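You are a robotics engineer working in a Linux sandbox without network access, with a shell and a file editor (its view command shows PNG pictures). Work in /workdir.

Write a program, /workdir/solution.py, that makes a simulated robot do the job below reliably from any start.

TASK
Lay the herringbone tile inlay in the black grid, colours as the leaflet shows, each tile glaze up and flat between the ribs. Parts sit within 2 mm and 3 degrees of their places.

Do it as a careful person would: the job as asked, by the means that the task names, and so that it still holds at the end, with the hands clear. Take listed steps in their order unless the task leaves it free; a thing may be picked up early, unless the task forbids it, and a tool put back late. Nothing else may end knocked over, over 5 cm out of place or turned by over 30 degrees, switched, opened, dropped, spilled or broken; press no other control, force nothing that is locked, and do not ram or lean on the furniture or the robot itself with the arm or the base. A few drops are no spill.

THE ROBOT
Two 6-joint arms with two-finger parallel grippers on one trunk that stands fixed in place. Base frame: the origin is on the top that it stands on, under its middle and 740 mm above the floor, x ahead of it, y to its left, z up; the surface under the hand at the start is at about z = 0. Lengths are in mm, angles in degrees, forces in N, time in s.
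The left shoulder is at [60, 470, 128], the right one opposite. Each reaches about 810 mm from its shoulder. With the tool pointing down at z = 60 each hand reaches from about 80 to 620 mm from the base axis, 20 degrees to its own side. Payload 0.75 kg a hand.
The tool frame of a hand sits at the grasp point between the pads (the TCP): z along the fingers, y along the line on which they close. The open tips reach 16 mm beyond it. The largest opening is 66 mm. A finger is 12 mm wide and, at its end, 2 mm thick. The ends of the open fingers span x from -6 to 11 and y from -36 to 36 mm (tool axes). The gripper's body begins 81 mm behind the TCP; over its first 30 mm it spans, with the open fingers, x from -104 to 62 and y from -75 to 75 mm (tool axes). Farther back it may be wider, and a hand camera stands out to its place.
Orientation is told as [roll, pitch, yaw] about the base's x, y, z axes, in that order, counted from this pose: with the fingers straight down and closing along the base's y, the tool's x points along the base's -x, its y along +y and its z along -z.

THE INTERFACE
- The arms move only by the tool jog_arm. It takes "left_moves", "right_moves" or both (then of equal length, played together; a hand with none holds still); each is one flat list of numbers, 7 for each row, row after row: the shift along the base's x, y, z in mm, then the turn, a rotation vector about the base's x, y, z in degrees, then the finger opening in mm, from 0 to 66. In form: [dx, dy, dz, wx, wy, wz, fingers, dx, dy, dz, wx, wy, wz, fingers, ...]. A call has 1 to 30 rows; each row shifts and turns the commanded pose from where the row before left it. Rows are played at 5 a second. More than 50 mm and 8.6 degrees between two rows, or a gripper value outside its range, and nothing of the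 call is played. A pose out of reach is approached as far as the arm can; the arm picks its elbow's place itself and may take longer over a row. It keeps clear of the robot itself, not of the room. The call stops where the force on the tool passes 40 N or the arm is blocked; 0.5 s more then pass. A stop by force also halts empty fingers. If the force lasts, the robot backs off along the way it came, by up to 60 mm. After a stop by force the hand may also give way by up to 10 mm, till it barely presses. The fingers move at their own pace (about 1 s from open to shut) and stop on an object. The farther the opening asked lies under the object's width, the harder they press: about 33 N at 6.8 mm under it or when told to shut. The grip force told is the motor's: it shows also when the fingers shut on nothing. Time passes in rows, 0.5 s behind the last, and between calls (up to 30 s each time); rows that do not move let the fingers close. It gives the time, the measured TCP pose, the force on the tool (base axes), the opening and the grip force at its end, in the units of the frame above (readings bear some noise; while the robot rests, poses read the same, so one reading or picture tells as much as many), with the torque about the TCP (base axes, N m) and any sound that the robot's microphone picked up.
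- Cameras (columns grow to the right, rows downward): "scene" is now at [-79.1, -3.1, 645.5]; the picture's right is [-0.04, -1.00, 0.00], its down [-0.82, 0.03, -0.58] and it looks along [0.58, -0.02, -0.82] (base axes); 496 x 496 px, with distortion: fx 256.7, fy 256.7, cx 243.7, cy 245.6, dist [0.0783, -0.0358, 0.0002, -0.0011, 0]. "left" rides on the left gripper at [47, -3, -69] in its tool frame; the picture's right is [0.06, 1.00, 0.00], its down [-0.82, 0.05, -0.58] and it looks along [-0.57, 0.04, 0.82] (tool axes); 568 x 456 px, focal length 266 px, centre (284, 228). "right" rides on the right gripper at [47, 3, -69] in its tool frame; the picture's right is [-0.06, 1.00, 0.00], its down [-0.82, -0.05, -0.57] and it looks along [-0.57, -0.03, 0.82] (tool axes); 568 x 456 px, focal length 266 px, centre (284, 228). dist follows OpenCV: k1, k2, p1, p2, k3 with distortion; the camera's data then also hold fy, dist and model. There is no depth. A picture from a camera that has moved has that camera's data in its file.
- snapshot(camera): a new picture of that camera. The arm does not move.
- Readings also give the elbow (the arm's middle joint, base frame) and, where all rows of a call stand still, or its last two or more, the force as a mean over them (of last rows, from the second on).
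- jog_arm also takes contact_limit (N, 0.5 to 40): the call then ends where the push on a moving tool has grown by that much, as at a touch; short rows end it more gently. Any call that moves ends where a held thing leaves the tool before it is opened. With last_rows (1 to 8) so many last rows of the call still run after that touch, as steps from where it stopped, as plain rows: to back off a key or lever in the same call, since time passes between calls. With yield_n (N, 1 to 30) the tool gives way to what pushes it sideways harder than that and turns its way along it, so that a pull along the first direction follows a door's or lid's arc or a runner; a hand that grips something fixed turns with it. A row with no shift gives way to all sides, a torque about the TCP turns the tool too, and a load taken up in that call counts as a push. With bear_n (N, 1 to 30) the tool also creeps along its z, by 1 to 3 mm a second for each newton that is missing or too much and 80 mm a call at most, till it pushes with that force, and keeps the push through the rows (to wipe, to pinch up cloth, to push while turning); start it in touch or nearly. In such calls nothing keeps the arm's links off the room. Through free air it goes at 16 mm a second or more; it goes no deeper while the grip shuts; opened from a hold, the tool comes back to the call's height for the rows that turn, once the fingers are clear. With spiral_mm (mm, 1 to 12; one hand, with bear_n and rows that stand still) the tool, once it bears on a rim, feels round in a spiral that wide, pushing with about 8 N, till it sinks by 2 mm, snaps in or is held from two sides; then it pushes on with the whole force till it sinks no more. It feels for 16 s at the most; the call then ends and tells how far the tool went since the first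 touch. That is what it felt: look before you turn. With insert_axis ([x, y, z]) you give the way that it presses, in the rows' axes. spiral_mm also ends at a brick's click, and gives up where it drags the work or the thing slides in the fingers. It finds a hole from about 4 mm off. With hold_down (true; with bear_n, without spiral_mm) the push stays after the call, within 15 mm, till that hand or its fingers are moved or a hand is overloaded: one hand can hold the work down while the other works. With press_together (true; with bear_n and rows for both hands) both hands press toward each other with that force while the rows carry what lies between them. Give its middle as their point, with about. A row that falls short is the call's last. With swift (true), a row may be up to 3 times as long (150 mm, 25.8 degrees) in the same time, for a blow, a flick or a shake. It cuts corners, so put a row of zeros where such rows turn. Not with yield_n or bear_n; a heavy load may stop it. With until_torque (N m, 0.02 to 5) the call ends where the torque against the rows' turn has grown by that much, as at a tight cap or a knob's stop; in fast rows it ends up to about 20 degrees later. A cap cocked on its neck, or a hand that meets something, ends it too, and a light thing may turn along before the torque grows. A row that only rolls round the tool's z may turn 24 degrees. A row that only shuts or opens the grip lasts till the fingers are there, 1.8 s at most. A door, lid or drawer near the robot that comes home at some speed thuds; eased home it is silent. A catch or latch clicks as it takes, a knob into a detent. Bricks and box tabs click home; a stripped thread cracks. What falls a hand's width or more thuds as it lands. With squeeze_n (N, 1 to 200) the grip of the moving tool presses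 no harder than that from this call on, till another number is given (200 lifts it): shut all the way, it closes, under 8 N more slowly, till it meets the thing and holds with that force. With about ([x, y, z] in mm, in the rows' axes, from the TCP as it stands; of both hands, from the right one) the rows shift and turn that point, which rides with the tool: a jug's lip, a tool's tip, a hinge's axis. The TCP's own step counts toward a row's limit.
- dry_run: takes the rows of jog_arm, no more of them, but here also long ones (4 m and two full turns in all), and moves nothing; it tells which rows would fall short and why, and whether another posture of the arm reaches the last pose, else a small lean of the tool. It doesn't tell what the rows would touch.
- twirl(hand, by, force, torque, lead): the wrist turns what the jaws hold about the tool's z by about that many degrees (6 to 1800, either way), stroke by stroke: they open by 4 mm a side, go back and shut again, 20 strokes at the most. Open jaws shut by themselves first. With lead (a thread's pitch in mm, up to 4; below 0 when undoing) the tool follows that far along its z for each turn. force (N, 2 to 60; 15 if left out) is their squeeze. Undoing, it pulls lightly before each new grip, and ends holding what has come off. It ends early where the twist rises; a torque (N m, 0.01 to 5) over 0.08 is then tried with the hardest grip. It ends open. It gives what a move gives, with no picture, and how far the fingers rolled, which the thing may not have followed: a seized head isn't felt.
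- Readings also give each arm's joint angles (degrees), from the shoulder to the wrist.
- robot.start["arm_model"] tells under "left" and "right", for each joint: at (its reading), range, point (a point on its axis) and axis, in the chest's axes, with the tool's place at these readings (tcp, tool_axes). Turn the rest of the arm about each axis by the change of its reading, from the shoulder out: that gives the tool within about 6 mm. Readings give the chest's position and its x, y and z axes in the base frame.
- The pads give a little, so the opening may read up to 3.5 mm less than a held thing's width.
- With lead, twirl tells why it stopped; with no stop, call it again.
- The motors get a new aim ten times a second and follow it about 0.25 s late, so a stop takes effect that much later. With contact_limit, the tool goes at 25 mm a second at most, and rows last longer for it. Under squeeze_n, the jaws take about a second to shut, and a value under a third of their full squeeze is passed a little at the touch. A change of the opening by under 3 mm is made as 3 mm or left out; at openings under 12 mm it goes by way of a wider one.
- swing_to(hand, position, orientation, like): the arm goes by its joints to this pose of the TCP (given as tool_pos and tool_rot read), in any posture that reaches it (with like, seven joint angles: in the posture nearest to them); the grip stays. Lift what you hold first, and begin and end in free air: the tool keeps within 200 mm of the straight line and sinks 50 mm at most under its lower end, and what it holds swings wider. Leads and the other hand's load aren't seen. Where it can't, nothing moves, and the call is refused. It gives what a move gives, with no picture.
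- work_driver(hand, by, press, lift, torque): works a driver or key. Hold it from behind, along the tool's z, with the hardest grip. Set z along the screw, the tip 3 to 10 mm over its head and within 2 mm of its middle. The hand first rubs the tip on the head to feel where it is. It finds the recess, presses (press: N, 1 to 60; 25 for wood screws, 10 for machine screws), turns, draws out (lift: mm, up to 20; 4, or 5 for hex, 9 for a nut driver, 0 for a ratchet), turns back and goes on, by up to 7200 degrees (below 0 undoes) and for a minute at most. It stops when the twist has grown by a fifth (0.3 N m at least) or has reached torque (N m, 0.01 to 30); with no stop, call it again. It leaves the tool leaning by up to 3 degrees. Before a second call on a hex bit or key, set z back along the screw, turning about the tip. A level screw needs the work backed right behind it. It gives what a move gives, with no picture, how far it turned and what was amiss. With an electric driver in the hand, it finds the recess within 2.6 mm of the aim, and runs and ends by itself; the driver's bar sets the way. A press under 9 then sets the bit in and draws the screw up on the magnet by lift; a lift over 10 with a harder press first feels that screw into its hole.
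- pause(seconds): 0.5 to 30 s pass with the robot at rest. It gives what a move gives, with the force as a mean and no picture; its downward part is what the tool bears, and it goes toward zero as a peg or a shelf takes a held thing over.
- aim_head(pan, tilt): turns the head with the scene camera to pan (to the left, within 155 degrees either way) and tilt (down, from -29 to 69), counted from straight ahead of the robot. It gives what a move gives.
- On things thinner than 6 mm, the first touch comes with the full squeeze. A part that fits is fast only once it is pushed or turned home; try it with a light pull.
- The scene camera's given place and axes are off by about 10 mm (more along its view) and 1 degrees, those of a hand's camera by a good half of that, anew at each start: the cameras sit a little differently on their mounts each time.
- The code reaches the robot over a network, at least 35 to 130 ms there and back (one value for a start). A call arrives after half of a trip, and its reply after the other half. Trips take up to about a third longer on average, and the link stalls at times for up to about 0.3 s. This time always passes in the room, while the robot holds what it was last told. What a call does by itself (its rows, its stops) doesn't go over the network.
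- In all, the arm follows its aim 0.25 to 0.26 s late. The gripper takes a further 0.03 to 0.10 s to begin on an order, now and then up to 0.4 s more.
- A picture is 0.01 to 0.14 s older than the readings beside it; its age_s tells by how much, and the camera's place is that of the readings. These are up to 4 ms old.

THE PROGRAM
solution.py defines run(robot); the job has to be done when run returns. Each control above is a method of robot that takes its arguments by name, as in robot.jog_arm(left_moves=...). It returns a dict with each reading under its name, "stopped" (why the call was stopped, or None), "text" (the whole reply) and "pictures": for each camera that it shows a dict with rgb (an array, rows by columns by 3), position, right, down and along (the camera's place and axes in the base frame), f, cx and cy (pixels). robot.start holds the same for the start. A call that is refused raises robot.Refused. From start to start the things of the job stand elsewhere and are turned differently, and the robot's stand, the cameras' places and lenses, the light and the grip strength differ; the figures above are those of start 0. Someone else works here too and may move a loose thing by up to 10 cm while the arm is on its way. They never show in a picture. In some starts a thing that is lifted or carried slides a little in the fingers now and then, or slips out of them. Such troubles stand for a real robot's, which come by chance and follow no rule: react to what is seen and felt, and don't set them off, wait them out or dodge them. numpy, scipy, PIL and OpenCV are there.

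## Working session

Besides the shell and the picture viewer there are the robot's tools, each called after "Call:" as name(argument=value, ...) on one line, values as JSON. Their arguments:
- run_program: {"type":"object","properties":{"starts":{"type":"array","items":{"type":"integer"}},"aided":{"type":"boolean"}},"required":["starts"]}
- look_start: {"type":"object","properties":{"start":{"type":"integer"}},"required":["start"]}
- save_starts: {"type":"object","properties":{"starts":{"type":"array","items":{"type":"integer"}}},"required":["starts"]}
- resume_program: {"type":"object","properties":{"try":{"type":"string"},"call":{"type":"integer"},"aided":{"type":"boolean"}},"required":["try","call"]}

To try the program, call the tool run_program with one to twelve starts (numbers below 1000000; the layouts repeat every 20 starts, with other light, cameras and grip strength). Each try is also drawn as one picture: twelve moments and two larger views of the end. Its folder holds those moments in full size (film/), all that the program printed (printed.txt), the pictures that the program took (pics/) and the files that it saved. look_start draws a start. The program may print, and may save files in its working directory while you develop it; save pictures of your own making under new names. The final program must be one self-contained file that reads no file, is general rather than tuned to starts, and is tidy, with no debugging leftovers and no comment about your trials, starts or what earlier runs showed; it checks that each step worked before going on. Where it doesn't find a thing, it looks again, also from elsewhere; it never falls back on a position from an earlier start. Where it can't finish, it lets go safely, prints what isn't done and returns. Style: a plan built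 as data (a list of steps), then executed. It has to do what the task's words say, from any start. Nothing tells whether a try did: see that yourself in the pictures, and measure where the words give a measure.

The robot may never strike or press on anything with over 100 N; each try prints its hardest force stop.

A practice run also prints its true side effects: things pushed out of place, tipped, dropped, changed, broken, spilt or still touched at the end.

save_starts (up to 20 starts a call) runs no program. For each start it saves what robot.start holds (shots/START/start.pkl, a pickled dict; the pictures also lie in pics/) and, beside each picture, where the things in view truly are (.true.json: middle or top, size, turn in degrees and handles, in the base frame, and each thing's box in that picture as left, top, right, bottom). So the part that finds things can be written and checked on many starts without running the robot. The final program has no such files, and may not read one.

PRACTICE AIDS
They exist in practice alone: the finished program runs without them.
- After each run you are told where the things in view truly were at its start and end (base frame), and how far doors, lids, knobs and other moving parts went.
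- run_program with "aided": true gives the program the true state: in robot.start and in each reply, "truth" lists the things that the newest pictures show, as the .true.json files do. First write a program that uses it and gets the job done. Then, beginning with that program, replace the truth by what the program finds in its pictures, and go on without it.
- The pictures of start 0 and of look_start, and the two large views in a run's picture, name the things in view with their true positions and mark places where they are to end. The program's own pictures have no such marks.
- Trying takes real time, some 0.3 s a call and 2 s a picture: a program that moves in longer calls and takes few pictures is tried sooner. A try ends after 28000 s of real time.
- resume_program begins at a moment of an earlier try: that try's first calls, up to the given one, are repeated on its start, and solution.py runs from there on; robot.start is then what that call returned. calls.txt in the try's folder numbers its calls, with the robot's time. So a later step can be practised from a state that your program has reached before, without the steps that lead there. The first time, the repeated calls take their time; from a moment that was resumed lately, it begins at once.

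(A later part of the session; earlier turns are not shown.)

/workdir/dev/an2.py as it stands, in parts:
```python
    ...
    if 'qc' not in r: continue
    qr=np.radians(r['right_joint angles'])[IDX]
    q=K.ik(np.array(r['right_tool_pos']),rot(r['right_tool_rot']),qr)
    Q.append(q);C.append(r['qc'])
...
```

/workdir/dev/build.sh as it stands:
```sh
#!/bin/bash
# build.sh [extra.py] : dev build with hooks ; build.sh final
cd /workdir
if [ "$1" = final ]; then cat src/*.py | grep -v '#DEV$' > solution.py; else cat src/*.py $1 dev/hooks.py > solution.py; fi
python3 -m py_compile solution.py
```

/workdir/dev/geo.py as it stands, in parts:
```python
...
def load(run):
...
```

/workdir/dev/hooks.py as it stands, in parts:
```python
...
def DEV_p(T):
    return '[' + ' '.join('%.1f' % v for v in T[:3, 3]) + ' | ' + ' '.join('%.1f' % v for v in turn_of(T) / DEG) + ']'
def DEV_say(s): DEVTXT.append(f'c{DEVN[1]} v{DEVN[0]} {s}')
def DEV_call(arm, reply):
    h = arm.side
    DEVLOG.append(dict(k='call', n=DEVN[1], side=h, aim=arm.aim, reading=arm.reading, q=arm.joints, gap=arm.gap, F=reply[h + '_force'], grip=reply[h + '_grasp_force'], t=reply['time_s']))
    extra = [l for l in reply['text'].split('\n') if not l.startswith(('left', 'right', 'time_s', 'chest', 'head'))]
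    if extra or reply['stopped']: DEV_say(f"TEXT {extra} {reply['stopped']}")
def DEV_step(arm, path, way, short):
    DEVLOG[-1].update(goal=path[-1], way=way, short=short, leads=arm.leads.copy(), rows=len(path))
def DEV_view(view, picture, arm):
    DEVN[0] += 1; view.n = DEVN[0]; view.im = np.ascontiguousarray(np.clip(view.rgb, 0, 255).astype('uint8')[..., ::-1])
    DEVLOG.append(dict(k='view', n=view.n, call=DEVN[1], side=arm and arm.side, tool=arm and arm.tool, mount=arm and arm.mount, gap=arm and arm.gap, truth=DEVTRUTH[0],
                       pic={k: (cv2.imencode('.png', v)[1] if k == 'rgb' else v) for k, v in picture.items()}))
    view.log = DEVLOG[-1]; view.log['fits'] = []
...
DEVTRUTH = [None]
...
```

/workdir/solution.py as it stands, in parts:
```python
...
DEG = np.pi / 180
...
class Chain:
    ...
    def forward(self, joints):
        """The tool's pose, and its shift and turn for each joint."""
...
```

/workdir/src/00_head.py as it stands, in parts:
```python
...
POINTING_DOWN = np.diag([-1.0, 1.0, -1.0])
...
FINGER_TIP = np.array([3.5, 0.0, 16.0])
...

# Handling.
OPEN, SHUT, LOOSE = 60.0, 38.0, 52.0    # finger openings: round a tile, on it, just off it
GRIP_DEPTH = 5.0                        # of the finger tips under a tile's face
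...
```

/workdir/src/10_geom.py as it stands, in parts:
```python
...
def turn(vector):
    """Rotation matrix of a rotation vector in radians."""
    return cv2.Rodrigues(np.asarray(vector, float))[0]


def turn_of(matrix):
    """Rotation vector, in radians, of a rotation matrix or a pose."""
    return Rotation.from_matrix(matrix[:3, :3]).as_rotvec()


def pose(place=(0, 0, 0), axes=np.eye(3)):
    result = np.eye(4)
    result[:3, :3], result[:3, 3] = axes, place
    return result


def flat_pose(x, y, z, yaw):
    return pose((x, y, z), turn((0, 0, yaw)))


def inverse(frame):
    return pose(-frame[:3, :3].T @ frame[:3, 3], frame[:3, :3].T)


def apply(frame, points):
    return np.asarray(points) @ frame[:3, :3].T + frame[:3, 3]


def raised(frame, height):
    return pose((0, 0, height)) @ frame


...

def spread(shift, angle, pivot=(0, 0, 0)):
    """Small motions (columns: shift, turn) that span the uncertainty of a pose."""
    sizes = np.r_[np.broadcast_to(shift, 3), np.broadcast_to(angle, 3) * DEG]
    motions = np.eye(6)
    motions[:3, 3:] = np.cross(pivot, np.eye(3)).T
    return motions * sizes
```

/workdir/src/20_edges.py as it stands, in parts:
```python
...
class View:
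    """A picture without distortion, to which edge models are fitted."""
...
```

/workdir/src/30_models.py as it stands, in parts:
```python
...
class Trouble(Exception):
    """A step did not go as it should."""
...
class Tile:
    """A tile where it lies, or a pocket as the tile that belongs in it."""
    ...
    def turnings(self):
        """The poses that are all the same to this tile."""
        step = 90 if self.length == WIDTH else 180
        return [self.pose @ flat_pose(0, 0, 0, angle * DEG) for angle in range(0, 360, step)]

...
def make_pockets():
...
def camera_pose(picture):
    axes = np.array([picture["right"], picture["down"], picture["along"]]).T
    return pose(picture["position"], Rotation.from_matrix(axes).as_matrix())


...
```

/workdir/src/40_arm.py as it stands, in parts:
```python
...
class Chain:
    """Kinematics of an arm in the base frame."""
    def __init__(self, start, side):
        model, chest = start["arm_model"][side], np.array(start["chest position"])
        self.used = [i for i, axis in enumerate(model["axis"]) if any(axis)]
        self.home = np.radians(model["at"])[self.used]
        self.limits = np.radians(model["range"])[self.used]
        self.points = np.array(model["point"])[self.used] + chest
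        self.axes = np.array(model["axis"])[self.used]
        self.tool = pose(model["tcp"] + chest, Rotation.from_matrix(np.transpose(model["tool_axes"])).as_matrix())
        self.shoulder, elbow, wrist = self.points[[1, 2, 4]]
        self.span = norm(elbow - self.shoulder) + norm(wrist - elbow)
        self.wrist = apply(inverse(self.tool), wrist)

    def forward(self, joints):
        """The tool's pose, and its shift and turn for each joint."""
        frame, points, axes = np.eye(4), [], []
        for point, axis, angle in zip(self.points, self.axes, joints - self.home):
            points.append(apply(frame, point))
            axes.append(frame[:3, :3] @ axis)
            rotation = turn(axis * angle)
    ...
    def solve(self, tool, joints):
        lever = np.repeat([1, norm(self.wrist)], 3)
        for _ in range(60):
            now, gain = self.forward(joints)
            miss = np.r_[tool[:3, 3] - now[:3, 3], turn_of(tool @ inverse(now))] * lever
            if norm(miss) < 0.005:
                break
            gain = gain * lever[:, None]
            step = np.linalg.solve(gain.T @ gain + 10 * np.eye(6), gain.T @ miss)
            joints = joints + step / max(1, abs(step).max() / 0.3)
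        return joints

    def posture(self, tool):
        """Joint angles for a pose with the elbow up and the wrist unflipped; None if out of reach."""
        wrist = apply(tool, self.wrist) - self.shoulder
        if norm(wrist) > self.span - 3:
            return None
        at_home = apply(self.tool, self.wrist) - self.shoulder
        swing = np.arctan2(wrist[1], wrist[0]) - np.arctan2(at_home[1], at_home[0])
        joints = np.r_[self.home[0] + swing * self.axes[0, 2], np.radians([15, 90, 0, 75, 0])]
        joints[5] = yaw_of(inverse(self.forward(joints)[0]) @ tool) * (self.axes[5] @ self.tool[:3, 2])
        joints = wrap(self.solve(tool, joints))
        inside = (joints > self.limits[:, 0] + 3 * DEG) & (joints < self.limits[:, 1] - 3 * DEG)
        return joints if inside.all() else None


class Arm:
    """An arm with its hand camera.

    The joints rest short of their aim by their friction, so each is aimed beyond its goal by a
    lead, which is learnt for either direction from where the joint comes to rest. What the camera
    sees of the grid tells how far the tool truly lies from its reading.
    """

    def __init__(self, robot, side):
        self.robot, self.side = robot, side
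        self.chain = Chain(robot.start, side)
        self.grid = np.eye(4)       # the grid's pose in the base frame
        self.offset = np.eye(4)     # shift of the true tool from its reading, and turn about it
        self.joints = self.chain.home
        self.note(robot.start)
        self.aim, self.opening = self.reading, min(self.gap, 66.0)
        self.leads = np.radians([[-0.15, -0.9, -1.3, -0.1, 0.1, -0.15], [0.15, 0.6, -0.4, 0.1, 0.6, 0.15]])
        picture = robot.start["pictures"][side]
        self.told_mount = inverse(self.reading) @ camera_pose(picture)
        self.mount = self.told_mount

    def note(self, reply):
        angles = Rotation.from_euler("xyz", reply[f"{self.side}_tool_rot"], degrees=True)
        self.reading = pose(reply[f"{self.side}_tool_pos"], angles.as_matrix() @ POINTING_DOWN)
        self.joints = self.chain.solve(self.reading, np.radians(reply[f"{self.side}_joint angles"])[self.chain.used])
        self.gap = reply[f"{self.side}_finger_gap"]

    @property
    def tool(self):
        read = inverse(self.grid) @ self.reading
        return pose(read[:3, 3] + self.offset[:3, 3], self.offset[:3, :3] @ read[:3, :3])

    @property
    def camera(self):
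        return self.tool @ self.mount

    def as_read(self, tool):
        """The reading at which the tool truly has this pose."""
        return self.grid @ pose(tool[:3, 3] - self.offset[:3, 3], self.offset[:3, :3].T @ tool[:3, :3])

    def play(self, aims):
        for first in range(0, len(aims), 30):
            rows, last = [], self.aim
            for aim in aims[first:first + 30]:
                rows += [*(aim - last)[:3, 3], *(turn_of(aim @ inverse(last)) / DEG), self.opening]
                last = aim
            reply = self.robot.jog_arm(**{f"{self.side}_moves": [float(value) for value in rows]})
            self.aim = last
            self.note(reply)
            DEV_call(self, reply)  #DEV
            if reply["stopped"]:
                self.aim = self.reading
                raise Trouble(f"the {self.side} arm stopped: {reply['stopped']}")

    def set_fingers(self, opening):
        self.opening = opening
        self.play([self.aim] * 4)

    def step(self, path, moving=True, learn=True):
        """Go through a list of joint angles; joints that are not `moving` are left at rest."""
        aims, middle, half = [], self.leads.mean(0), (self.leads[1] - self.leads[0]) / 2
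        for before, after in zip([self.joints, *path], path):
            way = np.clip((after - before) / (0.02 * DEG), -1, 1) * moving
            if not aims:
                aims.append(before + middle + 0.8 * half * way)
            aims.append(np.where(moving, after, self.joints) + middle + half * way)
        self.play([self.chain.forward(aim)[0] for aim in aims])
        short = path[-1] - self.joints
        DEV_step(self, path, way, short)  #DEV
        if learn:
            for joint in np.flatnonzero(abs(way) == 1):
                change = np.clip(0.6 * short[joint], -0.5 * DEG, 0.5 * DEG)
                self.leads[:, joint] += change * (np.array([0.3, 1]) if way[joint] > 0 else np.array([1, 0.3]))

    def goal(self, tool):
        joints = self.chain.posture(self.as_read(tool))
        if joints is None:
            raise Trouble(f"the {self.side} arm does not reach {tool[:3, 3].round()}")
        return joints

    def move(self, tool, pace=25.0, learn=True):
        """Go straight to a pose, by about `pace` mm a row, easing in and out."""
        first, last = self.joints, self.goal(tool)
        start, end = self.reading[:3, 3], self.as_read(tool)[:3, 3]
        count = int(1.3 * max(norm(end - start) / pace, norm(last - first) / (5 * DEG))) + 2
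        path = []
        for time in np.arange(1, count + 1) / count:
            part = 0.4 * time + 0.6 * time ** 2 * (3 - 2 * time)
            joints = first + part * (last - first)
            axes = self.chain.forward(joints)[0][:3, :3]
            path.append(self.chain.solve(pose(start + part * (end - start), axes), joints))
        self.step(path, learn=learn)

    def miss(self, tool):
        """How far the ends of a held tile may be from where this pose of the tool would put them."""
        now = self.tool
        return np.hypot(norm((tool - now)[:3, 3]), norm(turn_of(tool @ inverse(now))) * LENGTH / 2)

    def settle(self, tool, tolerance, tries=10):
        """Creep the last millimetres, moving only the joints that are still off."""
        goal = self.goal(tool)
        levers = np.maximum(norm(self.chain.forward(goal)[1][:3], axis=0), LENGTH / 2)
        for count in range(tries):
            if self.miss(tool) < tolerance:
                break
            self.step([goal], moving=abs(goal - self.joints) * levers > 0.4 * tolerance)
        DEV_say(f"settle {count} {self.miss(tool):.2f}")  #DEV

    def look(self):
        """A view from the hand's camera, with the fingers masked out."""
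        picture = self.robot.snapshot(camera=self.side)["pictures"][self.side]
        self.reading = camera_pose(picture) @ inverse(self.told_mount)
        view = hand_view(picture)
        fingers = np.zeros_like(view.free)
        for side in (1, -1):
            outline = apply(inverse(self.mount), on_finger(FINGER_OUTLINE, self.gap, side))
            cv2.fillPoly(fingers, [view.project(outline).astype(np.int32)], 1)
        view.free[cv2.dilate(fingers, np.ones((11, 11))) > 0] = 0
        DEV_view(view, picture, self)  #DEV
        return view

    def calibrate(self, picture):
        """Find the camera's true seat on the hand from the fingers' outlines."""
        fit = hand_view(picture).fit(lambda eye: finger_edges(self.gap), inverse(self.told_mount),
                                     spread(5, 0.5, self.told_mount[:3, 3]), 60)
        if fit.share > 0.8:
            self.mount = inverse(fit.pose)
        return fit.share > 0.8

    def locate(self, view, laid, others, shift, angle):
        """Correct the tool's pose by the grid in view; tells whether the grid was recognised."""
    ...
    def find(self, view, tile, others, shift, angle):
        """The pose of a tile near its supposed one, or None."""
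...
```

View /workdir/dev/a.png

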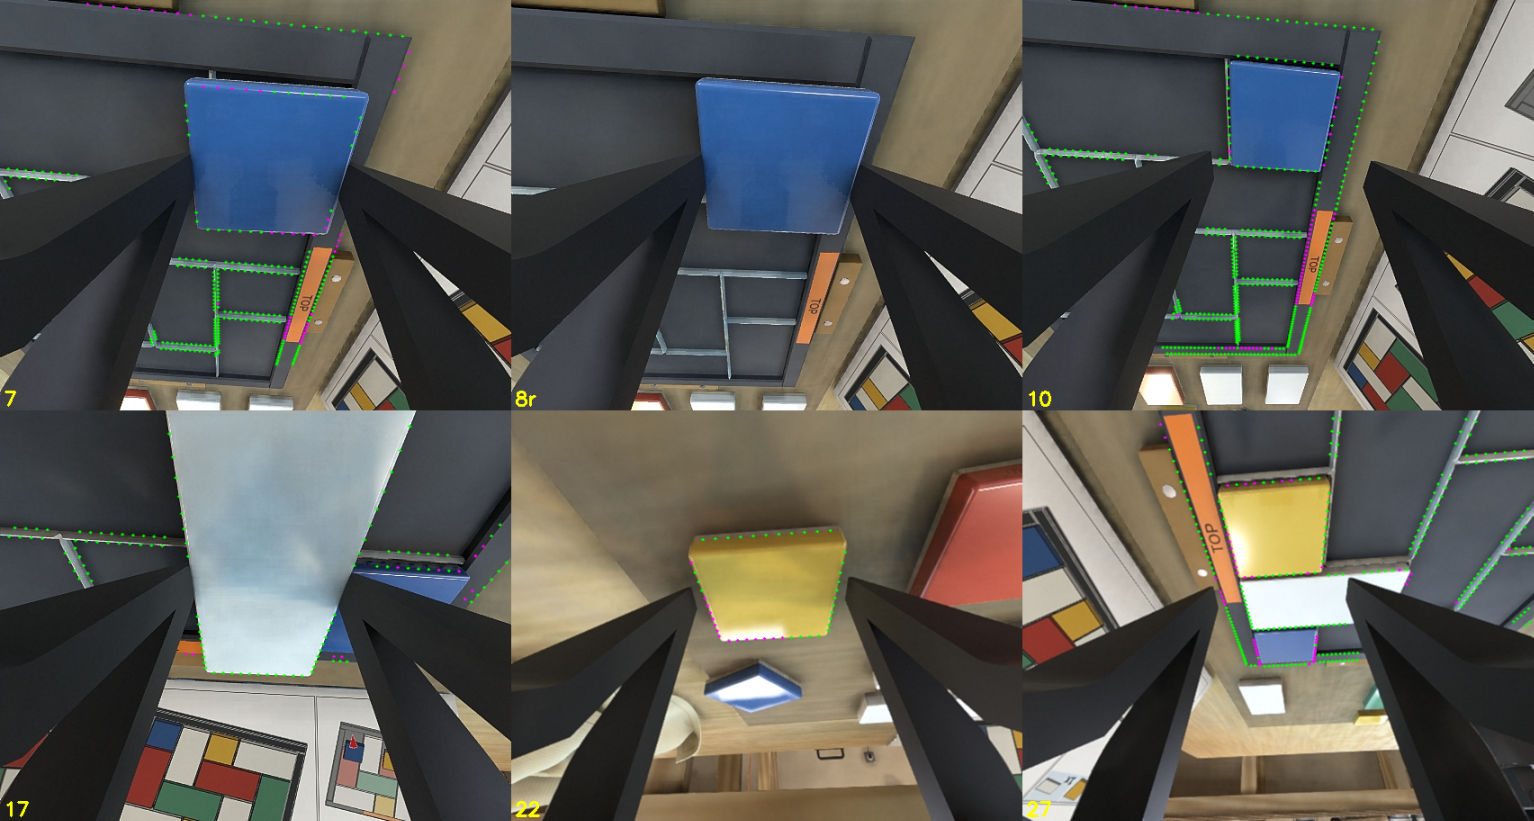

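```bash
cd /workdir && cat > dev/all.py <<'E'
import glob,pickle,json,sys
for f in sorted(glob.glob('/workdir/src/*.py')): exec(compile(open(f).read(),f,'exec'))
if 'run' not in globals(): run=None
exec(open('/workdir/dev/hooks.py').read())
def start_of(s): return pickle.load(open(f'/workdir/shots/{s}/start.pkl','rb'))
def log_of(r): return pickle.load(open(f'/workdir/runs/{r}/log.pkl','rb'))
def pic_of(e): return {k:(cv2.imdecode(v,1) if k=='rgb' else v) for k,v in e['pic'].items()}
def mont(ims,cols,out='/workdir/dev/a.png',sc=1):
    ims=list(ims)
    while len(ims)%cols: ims.append(ims[0]*0)
    m=np.vstack([np.hstack(ims[k:k+cols]) for k in range(0,len(ims),cols)]); cv2.imwrite(out,cv2.resize(m,None,fx=sc,fy=sc,interpolation=cv2.INTER_AREA if sc<=1 else cv2.INTER_CUBIC))
E
cat > dev/tmp.py <<'E'
exec(open('dev/all.py').read())
st=start_of(0); ch={h:Chain(st,h) for h in ('left','right')}
for r in ('009_start0','009_start8'):
  for h in ch:
    L=[e for e in log_of(r) if 'qa' in e and e['side']==h]
    d=np.degrees([e['qa']-e['q'] for e in L]); w=np.array([e['w'] for e in L]); part=np.array([e['part'] for e in L])
    rad=np.array([norm((apply(e['reading'],ch[h].wrist)-ch[h].shoulder)[:2]) for e in L])
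    ex=np.array([norm((apply(e['reading'],ch[h].wrist)-ch[h].shoulder)) for e in L])
    print(r,h)
    for j in range(6):
        o=f'  j{j}'
        for s in (-1,1):
            m=(w[:,j]==s)&(ex<590)
            A=np.c_[np.ones(m.sum()),(rad[m]-500)/100]; c=np.linalg.lstsq(A,d[m,j],rcond=None)[0]
            m2=(w[:,j]==s)&(ex>=590)
            o+=f' | {s:+d}: {c[0]:5.2f} {c[1]:5.2f} sd {np.std(d[m,j]-A@c):.2f} far {np.std(d[m2,j]):.2f}'
        print(o)
E
python3 dev/tmp.py; cat runs/009_start0/log.txt | head -20
```

```text
009_start0 left
  j0 | -1: -0.18  0.02 sd 0.08 far 0.03 | +1:  0.17 -0.02 sd 0.07 far 0.03
  j1 | -1: -2.04 -0.47 sd 0.15 far 0.25 | +1: -0.37 -0.15 sd 0.18 far 0.41
  j2 | -1: -0.72  0.10 sd 0.34 far 0.86 | +1: -0.10 -0.01 sd 0.25 far 0.58
  j3 | -1: -0.13  0.02 sd 0.12 far 0.08 | +1:  0.16  0.02 sd 0.11 far 0.12
  j4 | -1: -0.13  0.04 sd 0.20 far 0.35 | +1:  0.12 -0.10 sd 0.27 far 0.54
  j5 | -1: -0.13 -0.07 sd 0.11 far 0.07 | +1:  0.17  0.09 sd 0.15 far 0.10
009_start0 right
  j0 | -1: -0.13 -0.03 sd 0.08 far 0.02 | +1:  0.26 -0.00 sd 0.11 far 0.04
  j1 | -1: -2.11 -0.40 sd 0.19 far 0.21 | +1: -0.35 -0.10 sd 0.13 far 0.10
  j2 | -1: -0.90 -0.02 sd 0.25 far 0.42 | +1: -0.30 -0.14 sd 0.28 far 0.22
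  j3 | -1: -0.12  0.02 sd 0.13 far 0.10 | +1:  0.18  0.03 sd 0.11 far 0.04
  j4 | -1:  0.03  0.08 sd 0.23 far 0.28 | +1:  0.38  0.05 sd 0.22 far 0.07
  j5 | -1: -0.19 -0.10 sd 0.15 far 0.05 | +1:  0.14 -0.01 sd 0.16 far 0.06
009_start8 left
  j0 | -1: -0.17 -0.01 sd 0.09 far 0.05 | +1:  0.17  0.01 sd 0.08 far 0.07
  j1 | -1: -2.08 -0.44 sd 0.17 far 0.28 | +1: -0.42 -0.11 sd 0.15 far 0.18
  j2 | -1: -0.67  0.06 sd 0.24 far 0.34 | +1:  0.00 -0.01 sd 0.32 far 0.43
  j3 | -1: -0.15  0.07 sd 0.11 far 0.07 | +1:  0.13 -0.02 sd 0.13 far 0.11
  j4 | -1: -0.25 -0.06 sd 0.20 far 0.34 | +1:  0.09 -0.09 sd 0.27 far 0.26
  j5 | -1: -0.18 -0.09 sd 0.15 far 0.13 | +1:  0.25  0.08 sd 0.13 far 0.18
009_start8 right
  j0 | -1: -0.10 -0.02 sd 0.08 far 0.04 | +1:  0.30  0.03 sd 0.11 far 0.05
  j1 | -1: -2.14 -0.46 sd 0.15 far 0.37 | +1: -0.34 -0.11 sd 0.15 far 0.10
  j2 | -1: -0.70  0.12 sd 0.26 far 0.68 | +1: -0.33 -0.07 sd 0.19 far 0.48
  j3 | -1: -0.15  0.00 sd 0.16 far 0.09 | +1:  0.18  0.03 sd 0.12 far 0.08
  j4 | -1: -0.16 -0.07 sd 0.22 far 0.47 | +1:  0.31  0.02 sd 0.22 far 0.22
  j5 | -1: -0.15 -0.04 sd 0.14 far 0.12 | +1:  0.17 -0.02 sd 0.18 far 0.12
c1 v0 every row is in reach
c2 v0 2.6[250.9 448.8 218.6 | 0.2 0.8 -0.2]
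c3 v0 [250.3 449.2 217.9 | 0.2 0.8 -0.2]
c4 v0 5.3[250.9 -449.5 218.4 | -0.0 0.8 0.1]
c5 v0 [250.0 -449.8 217.6 | -0.0 0.8 0.2]
c189 v0 real time 203
```

```bash
cd /workdir && cat runs/003_start0/solution.py | tail -25; echo ------; cat runs/004_start0/solution.py | tail -25; cat > dev/tmp.py <<'E'
exec(open('dev/all.py').read())
st=start_of(0); ch={h:Chain(st,h) for h in ('left','right')}
for r in ('009_start0','009_start8'):
  for h in ch:
    L=[e for e in log_of(r) if 'qa' in e and e['side']==h]
    d=np.array([e['qa']-e['q'] for e in L]); w=np.array([e['w'] for e in L]); part=np.array([e['part'] for e in L])
    rad=np.array([norm((apply(e['reading'],ch[h].wrist)-ch[h].shoulder)[:2]) for e in L])
    res=d*0
    for j in range(6):
        for s in (-1,1):
            m=(w[:,j]==s)
            A=np.c_[np.ones(m.sum()),(rad[m]-500)/100]; c=np.linalg.lstsq(A,d[m,j],rcond=None)[0]; res[m,j]=d[m,j]-A@c
    C=np.array([ch[h].forward(e['q'])[1]@x for e,x in zip(L,res)]); C[:,3:]/=DEG
    print(r,h,C[0::2].std(0),C[1::2].std(0),'corr',np.array([np.corrcoef(C[0::2,k],C[1::2,k])[0,1] for k in range(6)]),np.array([np.corrcoef(C[2::2,k],C[1:-1:2,k])[0,1] for k in range(6)]))
E
python3 dev/tmp.py
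```

```text
LOG=[]
def snap(robot,cam,tag=''):
    r=robot.snapshot(camera=cam); r['tag']=tag; LOG.append(r); return r
def dump(): pickle.dump(LOG,open('log.pkl','wb'))
def run(robot):
    L=Arm(robot,'left');R=Arm(robot,'right')
    st=dict(robot.start); st['tag']='start'; LOG.append(st)
    L.go([300,420,250],[0,0,0])
    R.go([350,-80,110],[0,0,0])
    K=Kin(robot.start,'right')
    q=K.ik(R.cp,R.cR,K.q0)
    def goq(qq,tag,hold=0):
        p,M,_=K.fk(qq)
        r=R.go(p,Ro.from_matrix(M@R0).as_euler('xyz',degrees=True),verbose=False,hold=hold); r['qc']=qq.copy(); r['tag']=tag; LOG.append(r)
    def pause(t,qq):
        r=robot.pause(seconds=t); r['qc']=qq.copy(); r['tag']='pause'; LOG.append(r)
    goq(q,'0')
    for t in (0.5,1,2,5): pause(t,q)
    sg=np.array([1,1,-1,1,1,1])
    for d in [1]*10+[-1]*16+[1]*12:
        q=q+np.radians(0.25)*d*sg; goq(q,'s')
    for t in (0.5,1,2,5): pause(t,q)
    for d in [-3,3,-3,3,-1.5,1.5,-1,1,-.5,.5]:
        q=q+np.radians(d)*sg; goq(q,'b'); goq(q,'h')
    dump()
------
    st=dict(robot.start); st['tag']='start'; LOG.append(st)
    L.go([300,420,250],[0,0,0])
    R.go([350,-80,110],[0,0,0])
    K=Kin(robot.start,'right')
    q=K.ik(R.cp,R.cR,K.q0)
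    def goq(qq,tag,hold=0):
        p,M,_=K.fk(qq)
        r=R.go(p,Ro.from_matrix(M@R0).as_euler('xyz',degrees=True),verbose=False,hold=hold); r['qc']=qq.copy(); r['tag']=tag; r.pop('truth',0); LOG.append(r)
    def pause(t,qq):
        r=robot.pause(seconds=t); r['qc']=qq.copy(); r['tag']='pause'; LOG.append(r)
    for i in range(8): goq(q,'0',hold=(i>4)*5)
    e=np.eye(6)
    for d in [1]*35+[-1]*25:
        q=q+np.radians(0.04)*d*e[0]; goq(q,'w')
    for d in [1]*15:
        q=q+np.radians(0.2)*d*e[0]; goq(q,'w')
    for d in [-1]*15:
        q=q+np.radians(0.2)*d*e[0]; goq(q,'w',hold=3)
    for d in [1,-1]*8:
        q=q+np.radians(1)*d*e[0]; goq(q,'w',hold=3)
    for d in [1]*12:
        q=q+np.radians(0.5)*d*e[5]; goq(q,'r')
    for d in [1]*40:
        q=q+np.radians(0.08)*d*(e[1]-e[2]); goq(q,'s')
    dump()
009_start0 left [0.66 0.64 0.77 0.14 0.14 0.11] [0.62 0.79 1.08 0.19 0.17 0.11] corr [0.81 0.74 0.36 0.24 0.03 0.63] [ 0.2  -0.16 -0.01 -0.06 -0.11 -0.12]
009_start0 right [0.7  0.7  0.91 0.17 0.18 0.12] [0.86 0.7  1.06 0.21 0.18 0.12] corr [0.78 0.56 0.31 0.61 0.27 0.45] [-0.07 -0.03 -0.12 -0.23 -0.12 -0.04]
009_start8 left [0.49 0.63 0.7  0.15 0.13 0.12] [0.6  0.67 1.01 0.2  0.16 0.14] corr [0.54 0.71 0.25 0.22 0.23 0.4 ] [-0.19  0.18  0.04  0.02  0.2  -0.04]
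009_start8 right [0.76 0.68 0.97 0.19 0.18 0.14] [0.74 0.78 1.25 0.23 0.22 0.14] corr [0.75 0.67 0.53 0.5  0.52 0.46] [-0.26 -0.22 -0.22  0.   -0.22 -0.14]
```

```bash
cd /workdir && cat dev/plot.py; cat > dev/tmp.py <<'E'
exec(open('dev/all.py').read())
st=start_of(0); ch=Chain(st,'right')
L=[e for e in log_of('004_start0') if 'qc' in e]
Q=[]
for e in L:
    T=pose(e['right_tool_pos'],Rotation.from_euler('xyz',e['right_tool_rot'],degrees=True).as_matrix()@POINTING_DOWN)
    Q.append(ch.solve(T,np.radians(e['right_joint angles'])[ch.used]))
Q=np.degrees(Q);C=np.degrees([e['qc'] for e in L]); 
im=np.full((900,1500,3),255,'uint8')
for j in range(6):
    a=Q[:,j]-Q[0,j];b=C[:,j]-C[0,j]; lo=min(a.min(),b.min());hi=max(a.max(),b.max())
    for v,c in ((a,(0,0,255)),(b,(255,0,0))):
        p=np.c_[np.arange(len(v))*8.5+60,150*j+140-(v-lo)/(hi-lo)*130].astype('i4'); cv2.polylines(im,[p],False,c,1,cv2.LINE_AA)
        for x in p: cv2.circle(im,tuple(x.tolist()),2,c,-1)
    cv2.putText(im,'%.2f'%(hi-lo),(2,150*j+20),0,.5,(0,0,0))
cv2.imwrite('dev/a.png',im)
E
python3 dev/tmp.py
```

```text
import numpy as np,cv2
COL=[(200,0,0),(0,0,220),(0,150,0),(0,140,200),(150,0,150),(0,0,0)]
def plot(panels,out,W=1300,H=170):
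    im=np.full((H*len(panels),W,3),255,np.uint8)
    for k,ys in enumerate(panels):
        lo=min(np.nanmin(y) for y in ys);hi=max(np.nanmax(y) for y in ys)+1e-9
        cv2.line(im,(0,H*k),(W,H*k),(0,0,0))
        cv2.putText(im,'%.2f'%hi,(0,H*k+14),0,.4,(0,0,0));cv2.putText(im,'%.2f'%lo,(0,H*k+H-5),0,.4,(0,0,0))
        for c,y in zip(COL,ys):
            p=np.c_[45+np.arange(len(y))*(W-50)/len(y),H*k+H-8-(np.array(y)-lo)/(hi-lo)*(H-16)].astype(np.int32)
            cv2.polylines(im,[p],False,c,1,cv2.LINE_AA)
            for a in p: cv2.circle(im,tuple(map(int,a)),2,c,-1)
    cv2.imwrite(out,im)
```

View /workdir/dev/a.png

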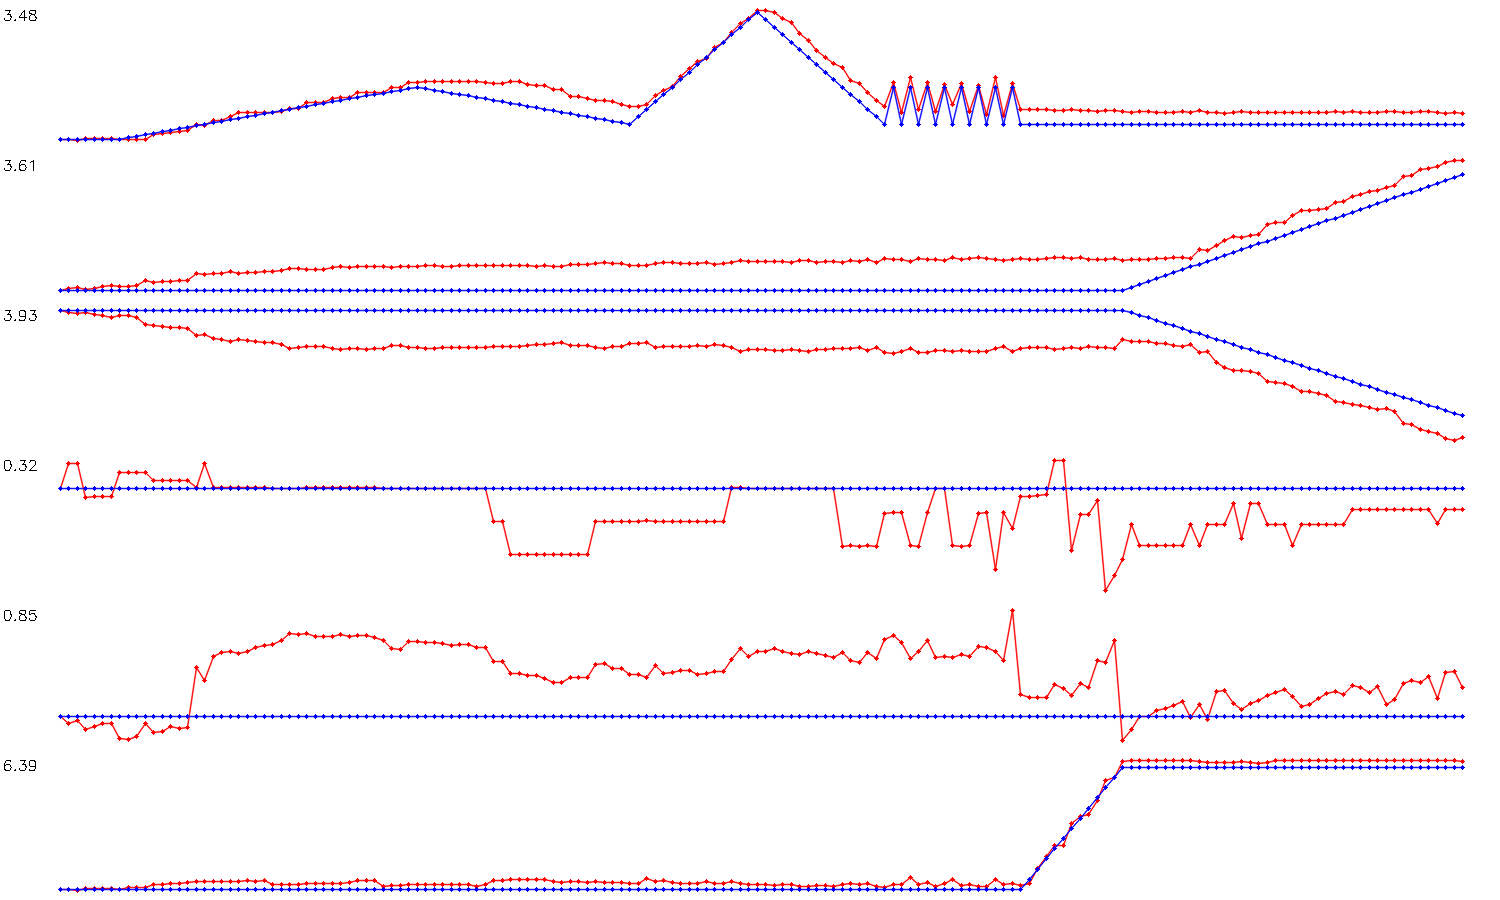

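```bash
cd /workdir && cat > dev/simarm.py <<'E'
exec(open('/workdir/dev/all.py').read())
st=start_of(0); ch=Chain(st,'right'); rng=np.random.default_rng(0)
LE=np.radians([[-0.15,-2.1,-0.75,-0.14,-0.13,-0.16],[0.22,-0.37,-0.18,0.16,0.22,0.18]])
SIG=np.r_[.7,.7,.7,np.radians([.12]*3)]
slack=np.r_[.7,.7,1.5,np.radians([1.5,1.5,.7])]
subsets=np.array(list(product((0,1),repeat=6)))[1:]
def trial(rad,mode,gain,eff,sig,rho=.8,rows=1,frac=1):
    az=50*DEG; T=pose((60+rad*np.cos(az),-470+rad*np.sin(az),45),POINTING_DOWN); g=ch.posture(T); J=ch.forward(g)[1]; Ji=np.linalg.inv(J); W=J/slack[:,None]
    P=[np.linalg.solve((W*s).T@(W*s)+np.eye(6)/(2*DEG)**2,(W*s).T) for s in subsets]; pen=subsets@(norm(W,axis=0)*sig*DEG)**2
    out=[]
    for k in range(150):
        true=LE+np.radians([.04,.1,.12,.03,.1,.03])*rng.standard_normal((2,6)); n=rng.standard_normal(6)*SIG; way=rng.choice([-1,1],6)
        lead=lambda L,w:L.mean(0)+w*(L[1]-L[0])/2
        q=g+lead(LE,way)+Ji@n-lead(true,way); drift=gain*(g-q)
        for c in range(20):
            e=W@(g-q)
            if norm(e)<1: break
            if mode=='A': dq=(g-q)*(abs(g-q)*norm(W,axis=0)>.4)
            elif mode=='C': dq=np.linalg.solve(W.T@W+np.diag(norm(W,axis=0)**2)*sig,W.T@e)
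            else: dq=min(((norm(e-W@(p@e))**2+x,i,p@e) for i,(p,x) in enumerate(zip(P,pen))))[2]
            way=np.sign(dq); aim=q+frac*dq+lead(LE,way)+drift; q0=q
            for r in range(rows):
                n=rho*n+np.sqrt(1-rho**2)*rng.standard_normal(6)*SIG; a=aim+Ji@n; q=np.clip(q,a-true[1],a-true[0])
            if eff: way=np.where(abs(q-q0)>.05*DEG,np.sign(q-q0),way)
            drift=drift+gain*(aim-q-lead(LE,way)-drift); drift*=.9
        out.append(c)
    return '%.1f/%d'%(np.mean(out),np.percentile(out,90))
for a in (('A',.6,0,0),('A',.3,0,0),('A',.6,1,0),('B',.6,0,.05),('B',.6,0,.1),('B',.3,0,.1),('B',.6,1,.05),('B',.6,1,.1),('B',.9,1,.1),('B',.9,1,.15),('C',.6,1,.1),('C',.9,1,.3)):
    print(a,[trial(r,*a) for r in (400,520,560,580)],[trial(r,*a,frac=.7) for r in (400,520,560,580)])
E
python3 dev/simarm.py
```

```text
('A', 0.6, 0, 0) ['2.1/5', '1.9/4', '2.4/5', '2.7/6'] ['2.2/5', '2.3/4', '2.6/5', '3.1/7']
('A', 0.3, 0, 0) ['2.4/5', '2.3/5', '2.5/5', '2.9/6'] ['2.9/6', '3.3/7', '3.2/6', '4.5/10']
('A', 0.6, 1, 0) ['2.3/5', '1.9/4', '2.3/5', '2.1/4'] ['2.2/4', '2.5/5', '2.3/4', '2.8/6']
('B', 0.6, 0, 0.05) ['1.4/3', '1.6/3', '1.6/3', '2.3/5'] ['1.4/3', '1.6/3', '2.0/4', '2.9/6']
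('B', 0.6, 0, 0.1) ['1.2/2', '1.6/3', '1.9/4', '2.4/5'] ['1.5/3', '1.7/3', '2.1/5', '2.6/6']
('B', 0.3, 0, 0.1) ['1.7/3', '2.0/4', '2.3/5', '2.5/7'] ['2.3/5', '2.1/4', '2.8/7', '3.1/7']
('B', 0.6, 1, 0.05) ['1.4/3', '1.6/3', '1.7/4', '2.3/5'] ['1.4/3', '1.6/4', '1.8/3', '2.5/6']
('B', 0.6, 1, 0.1) ['1.3/2', '1.6/3', '1.9/4', '2.4/6'] ['1.6/3', '1.7/3', '2.1/5', '2.7/7']
('B', 0.9, 1, 0.1) ['1.5/2', '1.8/3', '1.6/4', '2.6/7'] ['1.4/2', '1.6/4', '2.0/4', '2.4/5']
('B', 0.9, 1, 0.15) ['1.6/3', '2.0/4', '2.2/5', '2.5/6'] ['1.7/3', '2.2/6', '2.2/5', '3.2/8']
('C', 0.6, 1, 0.1) ['3.4/11', '3.2/7', '3.6/9', '3.7/9'] ['2.9/6', '3.0/5', '2.3/5', '3.3/8']
('C', 0.9, 1, 0.3) ['4.6/19', '4.0/16', '4.4/19', '5.4/19'] ['3.2/8', '4.0/13', '3.2/7', '3.6/9']
```

```bash
cd /workdir && python3 - <<'E'
s=open('src/40_arm.py').read()
a=s.index('class Arm:'); b=s.index('    def look(self):')
new='''class Arm:
    """An arm with its hand camera.

    The joints rest short of their aim by their friction, so each is aimed beyond its goal by a
    lead, which is learnt for either direction from where the joint comes to rest. What the camera
    sees of the grid tells how far the tool truly lies from its reading.
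    """

    def __init__(self, robot, side):
        self.robot, self.side = robot, side
        self.chain = Chain(robot.start, side)
        self.grid = np.eye(4)       # the grid's pose in the base frame
        self.offset = np.eye(4)     # shift of the true tool from its reading, and turn about it
        self.leads, self.drift = np.radians(JOINT_LEADS), np.zeros(6)
        self.note(robot.start)
        self.aim, self.opening = self.reading, OPEN
        self.mount = self.told_mount = inverse(self.reading) @ camera_pose(robot.start["pictures"][side])

    def note(self, reply):
        angles = Rotation.from_euler("xyz", reply[f"{self.side}_tool_rot"], degrees=True)
        self.reading = pose(reply[f"{self.side}_tool_pos"], angles.as_matrix() @ POINTING_DOWN)
        self.joints = self.chain.solve(self.reading, np.radians(reply[f"{self.side}_joint angles"])[self.chain.used])
        self.gap = reply[f"{self.side}_finger_gap"]

    @property
    def tool(self):
        read = inverse(self.grid) @ self.reading
        return pose(read[:3, 3] + self.offset[:3, 3], self.offset[:3, :3] @ read[:3, :3])

    @property
    def camera(self):
        return self.tool @ self.mount

    def as_read(self, tool):
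        """The reading at which the tool truly has this pose."""
        return self.grid @ pose(tool[:3, 3] - self.offset[:3, 3], self.offset[:3, :3].T @ tool[:3, :3])

    def swing_home(self):
        """Swing out of the head's view; this also makes the commanded pose a known one."""
        reply = self.robot.swing_to(hand=self.side, position=self.chain.rest.tolist(), orientation=[0, 0, 0])
        self.note(reply)
        self.aim = self.reading if reply["stopped"] else pose(self.chain.rest, POINTING_DOWN)

    def play(self, aims):
        for first in range(0, len(aims), 30):
            rows, last = [], self.aim
            for aim in aims[first:first + 30]:
                rows += [*(aim - last)[:3, 3], *(turn_of(aim @ inverse(last)) / DEG), self.opening]
                last = aim
            reply = self.robot.jog_arm(**{f"{self.side}_moves": [float(value) for value in rows]})
            self.note(reply)
            self.aim = self.reading if reply["stopped"] else last
            DEV_call(self, reply)  #DEV
            if reply["stopped"]:
                raise Trouble(f"the {self.side} arm {reply['stopped']}")

    def set_fingers(self, opening):
        self.opening = opening
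        self.play([self.aim] * 4)

    def lead(self, joints, way):
        """What to add to the joints' aim so that they move this way (1, -1) or stay (0)."""
        lead = self.leads.mean(0) + way * (self.leads[1] - self.leads[0]) / 2
        lead[1] *= norm(self.chain.stretch(self.chain.forward(joints)[0])[:2]) / self.chain.span
        return lead + self.drift

    def follow(self, path, learn=True):
        """Go through a list of joint angles."""
        ways = np.clip(np.diff([self.joints, *path], axis=0) / (0.02 * DEG), -1, 1)
        aims = [joints + self.lead(joints, way) for joints, way in zip(path, ways)]
        if len(path) > 1:
            aims.insert(0, self.joints + self.lead(self.joints, 0.8 * ways[0]))
        self.play([self.chain.forward(aim)[0] for aim in aims])
        DEV_step(self, path, ways[-1], path[-1] - self.joints)  #DEV
        short = np.clip(path[-1] - self.joints, -0.6 * DEG, 0.6 * DEG) * learn
        self.leads += 0.1 * short * (np.array([[-1], [1]]) == ways[-1])
        self.drift = 0.9 * (self.drift + 0.6 * short)

    def goal(self, tool):
        joints = self.chain.posture(self.as_read(tool))
        if joints is None:
            raise Trouble(f"the {self.side} arm does not reach {tool[:3, 3].round()}")
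        return joints

    def move(self, tool, pace=25.0, learn=True):
        """Go straight to a pose, by about `pace` mm a row, easing in and out."""
        first, last = self.joints, self.goal(tool)
        start, end = self.reading[:3, 3], self.as_read(tool)[:3, 3]
        count = int(1.3 * max(norm(end - start) / pace, norm(last - first) / (5 * DEG))) + 2
        path = []
        for time in np.arange(1, count + 1) / count:
            part = 0.4 * time + 0.6 * time ** 2 * (3 - 2 * time)
            joints = first + part * (last - first)
            axes = self.chain.forward(joints)[0][:3, :3]
            path.append(self.chain.solve(pose(start + part * (end - start), axes), joints))
        self.drift *= 0.8 ** count
        self.follow(path, learn)

    def settle(self, tool, slack, tries=8):
        """Creep to within the slack (mm and degrees) of a pose; tells whether it got there.

        Each joint that moves adds some scatter, so only those are moved that are worth it.
        """
        goal, slack = self.as_read(tool), np.r_[slack[:3], np.radians(slack[3:])]
        for left in range(tries, -1, -1):
            miss = difference(goal, self.reading) / slack
            if norm(miss) < 1 or not left:
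                DEV_say(f"settle {tries - left} {norm(miss):.2f} ext {norm(self.chain.stretch(goal)):.0f}")  #DEV
                return norm(miss) < 1
            gain = self.chain.forward(self.joints)[1] / slack[:, None]
            steps = [damped_step(gain * moving, miss, 2 * DEG) for moving in product((1, 0), repeat=6)][:-1]
            scatter = (norm(gain, axis=0) * JOINT_SCATTER) ** 2
            self.follow([self.joints + min(steps, key=lambda step: norm(miss - gain @ step) ** 2 + scatter @ (step != 0))])

'''
s=s[:a]+new+s[b:]
s=s.replace('''        self.wrist = apply(inverse(self.tool), wrist)

''','''        self.wrist = apply(inverse(self.tool), wrist)
        self.rest = self.shoulder + REST

    def stretch(self, tool):
        """From the shoulder to the wrist."""
        return apply(tool, self.wrist) - self.shoulder

''')
s=s.replace('''            miss = np.r_[tool[:3, 3] - now[:3, 3], turn_of(tool @ inverse(now))] * lever
            if norm(miss) < 0.005:
                break
            gain = gain * lever[:, None]
            step = np.linalg.solve(gain.T @ gain + 10 * np.eye(6), gain.T @ miss)
''','''            miss = difference(tool, now) * lever
            if norm(miss) < 0.005:
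                break
            step = damped_step(gain * lever[:, None], miss, 0.3)
''')
s=s.replace('''        wrist = apply(tool, self.wrist) - self.shoulder
        if norm(wrist) > self.span - 3:
            return None
        at_home = apply(self.tool, self.wrist) - self.shoulder
''','''        wrist, at_home = self.stretch(tool), self.stretch(self.tool)
        if norm(wrist) > self.span - 3:
            return None
''')
open('src/40_arm.py','w').write(s)
g=open('src/10_geom.py').read()
g=g.replace('''def spread(''','''def difference(goal, frame):
    """The shift and the turn that lead from a pose to a goal."""
    return np.r_[(goal - frame)[:3, 3], turn_of(goal @ inverse(frame))]


def damped_step(gain, miss, usual):
    """The least-squares step that undoes a miss, kept near its usual size."""
    return np.linalg.solve(gain.T @ gain + np.eye(gain.shape[1]) / usual ** 2, gain.T @ miss)


def spread(''')
open('src/10_geom.py','w').write(g)
h=open('src/00_head.py').read()
h=h.replace('''# Handling.''','''# An arm: its resting place from the shoulder, and by how many degrees each joint of the stretched
# arm lags when it moves backward and forward.
REST = np.array([190.0, 0.0, 110.0])
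JOINT_LEADS = ((-0.15, -2.5, -0.75, -0.14, -0.13, -0.16),
               (0.22, -0.45, -0.18, 0.16, 0.22, 0.18))
JOINT_SCATTER = 0.07 * DEG

# Handling.''')
open('src/00_head.py','w').write(h)
E
cat > dev/trial3.py <<'E'

def grip_pose(lean, shift=0.0, depth=GRIP_DEPTH):
    return pose((shift, 0, -depth), turn((0, -lean, 0)) @ POINTING_DOWN) @ pose(-FINGER_TIP)
COL='blue white yellow white green green red red white white yellow blue'.split()
def run(robot):
    tr=robot.start['truth']
    G=np.array([t for t in tr if t['name']=='setting grid'][0]['centre']);G[2]=0
    tiles=[Tile(c,t['size'][0],flat_pose(*(t['centre']-G)[:2],23,t['yaw']*DEG)) for t,c in zip(tr,COL)]
    pockets=make_pockets()
    arms={h:Arm(robot,h) for h in ('left','right')}
    for h,a in arms.items():
        a.grid=pose(G); assert a.calibrate(robot.start['pictures'][h]); a.swing_home()
    DEV_view(View(np.zeros((9,9,3)),1,(0,0)),robot.snapshot(camera='scene')['pictures']['scene'],None)
    a=arms['right']; rng=np.random.default_rng(int(G[1])%7)
    a.move(pose((-80,-100,110),POINTING_DOWN)); assert a.locate(a.look(),[],[],6,2)
    def true(t):
        u=min([u for u in DEVTRUTH[0] if 'inlay tile' in u['name']],key=lambda u:norm(u['centre']-G-t.pose[:3,3])); return u
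    laid=[]
    for t,p in ((tiles[6],pockets['G']),(tiles[2],pockets['K'])):
        robot.snapshot(camera='scene'); u=true(t); t.pose=flat_pose(*(u['centre']-G)[:2],23,u['yaw']*DEG)
        g=grip_pose(-22*DEG,depth=6)
        t.pose=max(t.turnings(),key=lambda T:-T[1,0]); B=max(p.turnings(),key=lambda T:-T[1,0])
        for k,(dx,dy,dyaw,hgt) in enumerate([(0,0,0,7),(0,1.5,0,7),(0,-2,0,7),(0,2.5,0,7),(0,-3,0,7),(0,4,0,7),(2,0,0,7),(-3,0,0,7),(0,0,2,7),(0,0,-3.5,7),(0,2,0,11),(1.5,1.5,0,11),(0,0,0,7)]):
            a.opening=OPEN
            a.move(raised(t.pose@g,30)); X=a.find(a.look(),t,laid,(4,4,3),(3,3,4)); t.pose=X
            a.move(raised(t.pose@g,12),8); a.settle(raised(t.pose@g,12),(2,2,3,2,2,2))
            t.pose=a.find(a.look(),t,laid,1.5,1)
            a.move(t.pose@g,4); a.settle(t.pose@g,(1.5,1.5,1,1.5,1.5,1.5),4)
            a.set_fingers(SHUT)
            hold=inverse(g)
            def held(v):
                nonlocal hold
                t.pose=a.tool@hold; X=a.find(v,t,[],2,2)
                if X is not None: t.pose=X; hold=inverse(a.tool)@X
                DEV_say(f'hold {DEV_p(g@hold)} gap {a.gap}')
            a.move(raised(t.pose@g,30),10); held(a.look())
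            Bo=B@flat_pose(dx,dy,0,dyaw*DEG)
            for h in (16,hgt):
                T=raised(Bo,h)@inverse(hold); a.move(T,25 if h==16 else 4)
                v=a.look(); held(v); a.locate(v,laid,[t],2,.8); DEV_say(f'at {h}: {DEV_p(inverse(B)@a.tool@hold)}')
                a.settle(raised(Bo,h)@inverse(hold),(1.5,1.5,2,2,2,1.5) if h==16 else (.5,.5,1.5,1.5,1.5,.5))
            v=a.look(); held(v); a.locate(v,laid,[t],1,.4); pre=DEV_p(inverse(B)@a.tool@hold)
            a.set_fingers(54)
            a.move(raised(T,25),6)
            t.pose=Bo; v=a.look(); u=true(t); a.locate(v,laid,[t],1.5,.5); X=a.find(v,t,laid,3,3)
            if X is not None: t.pose=X
            DEV_say(f'RESULT {dx,dy,dyaw,hgt} pre {pre} post {DEV_p(inverse(B)@t.pose)} true {apply(inverse(B),u["centre"]-G)+(0,0,5)} {u["yaw"]} {u["tilt"]}')
        laid.append(t); a.move(raised(T,50))
E
dev/build.sh dev/trial3.py
```

```text
(no output)
```

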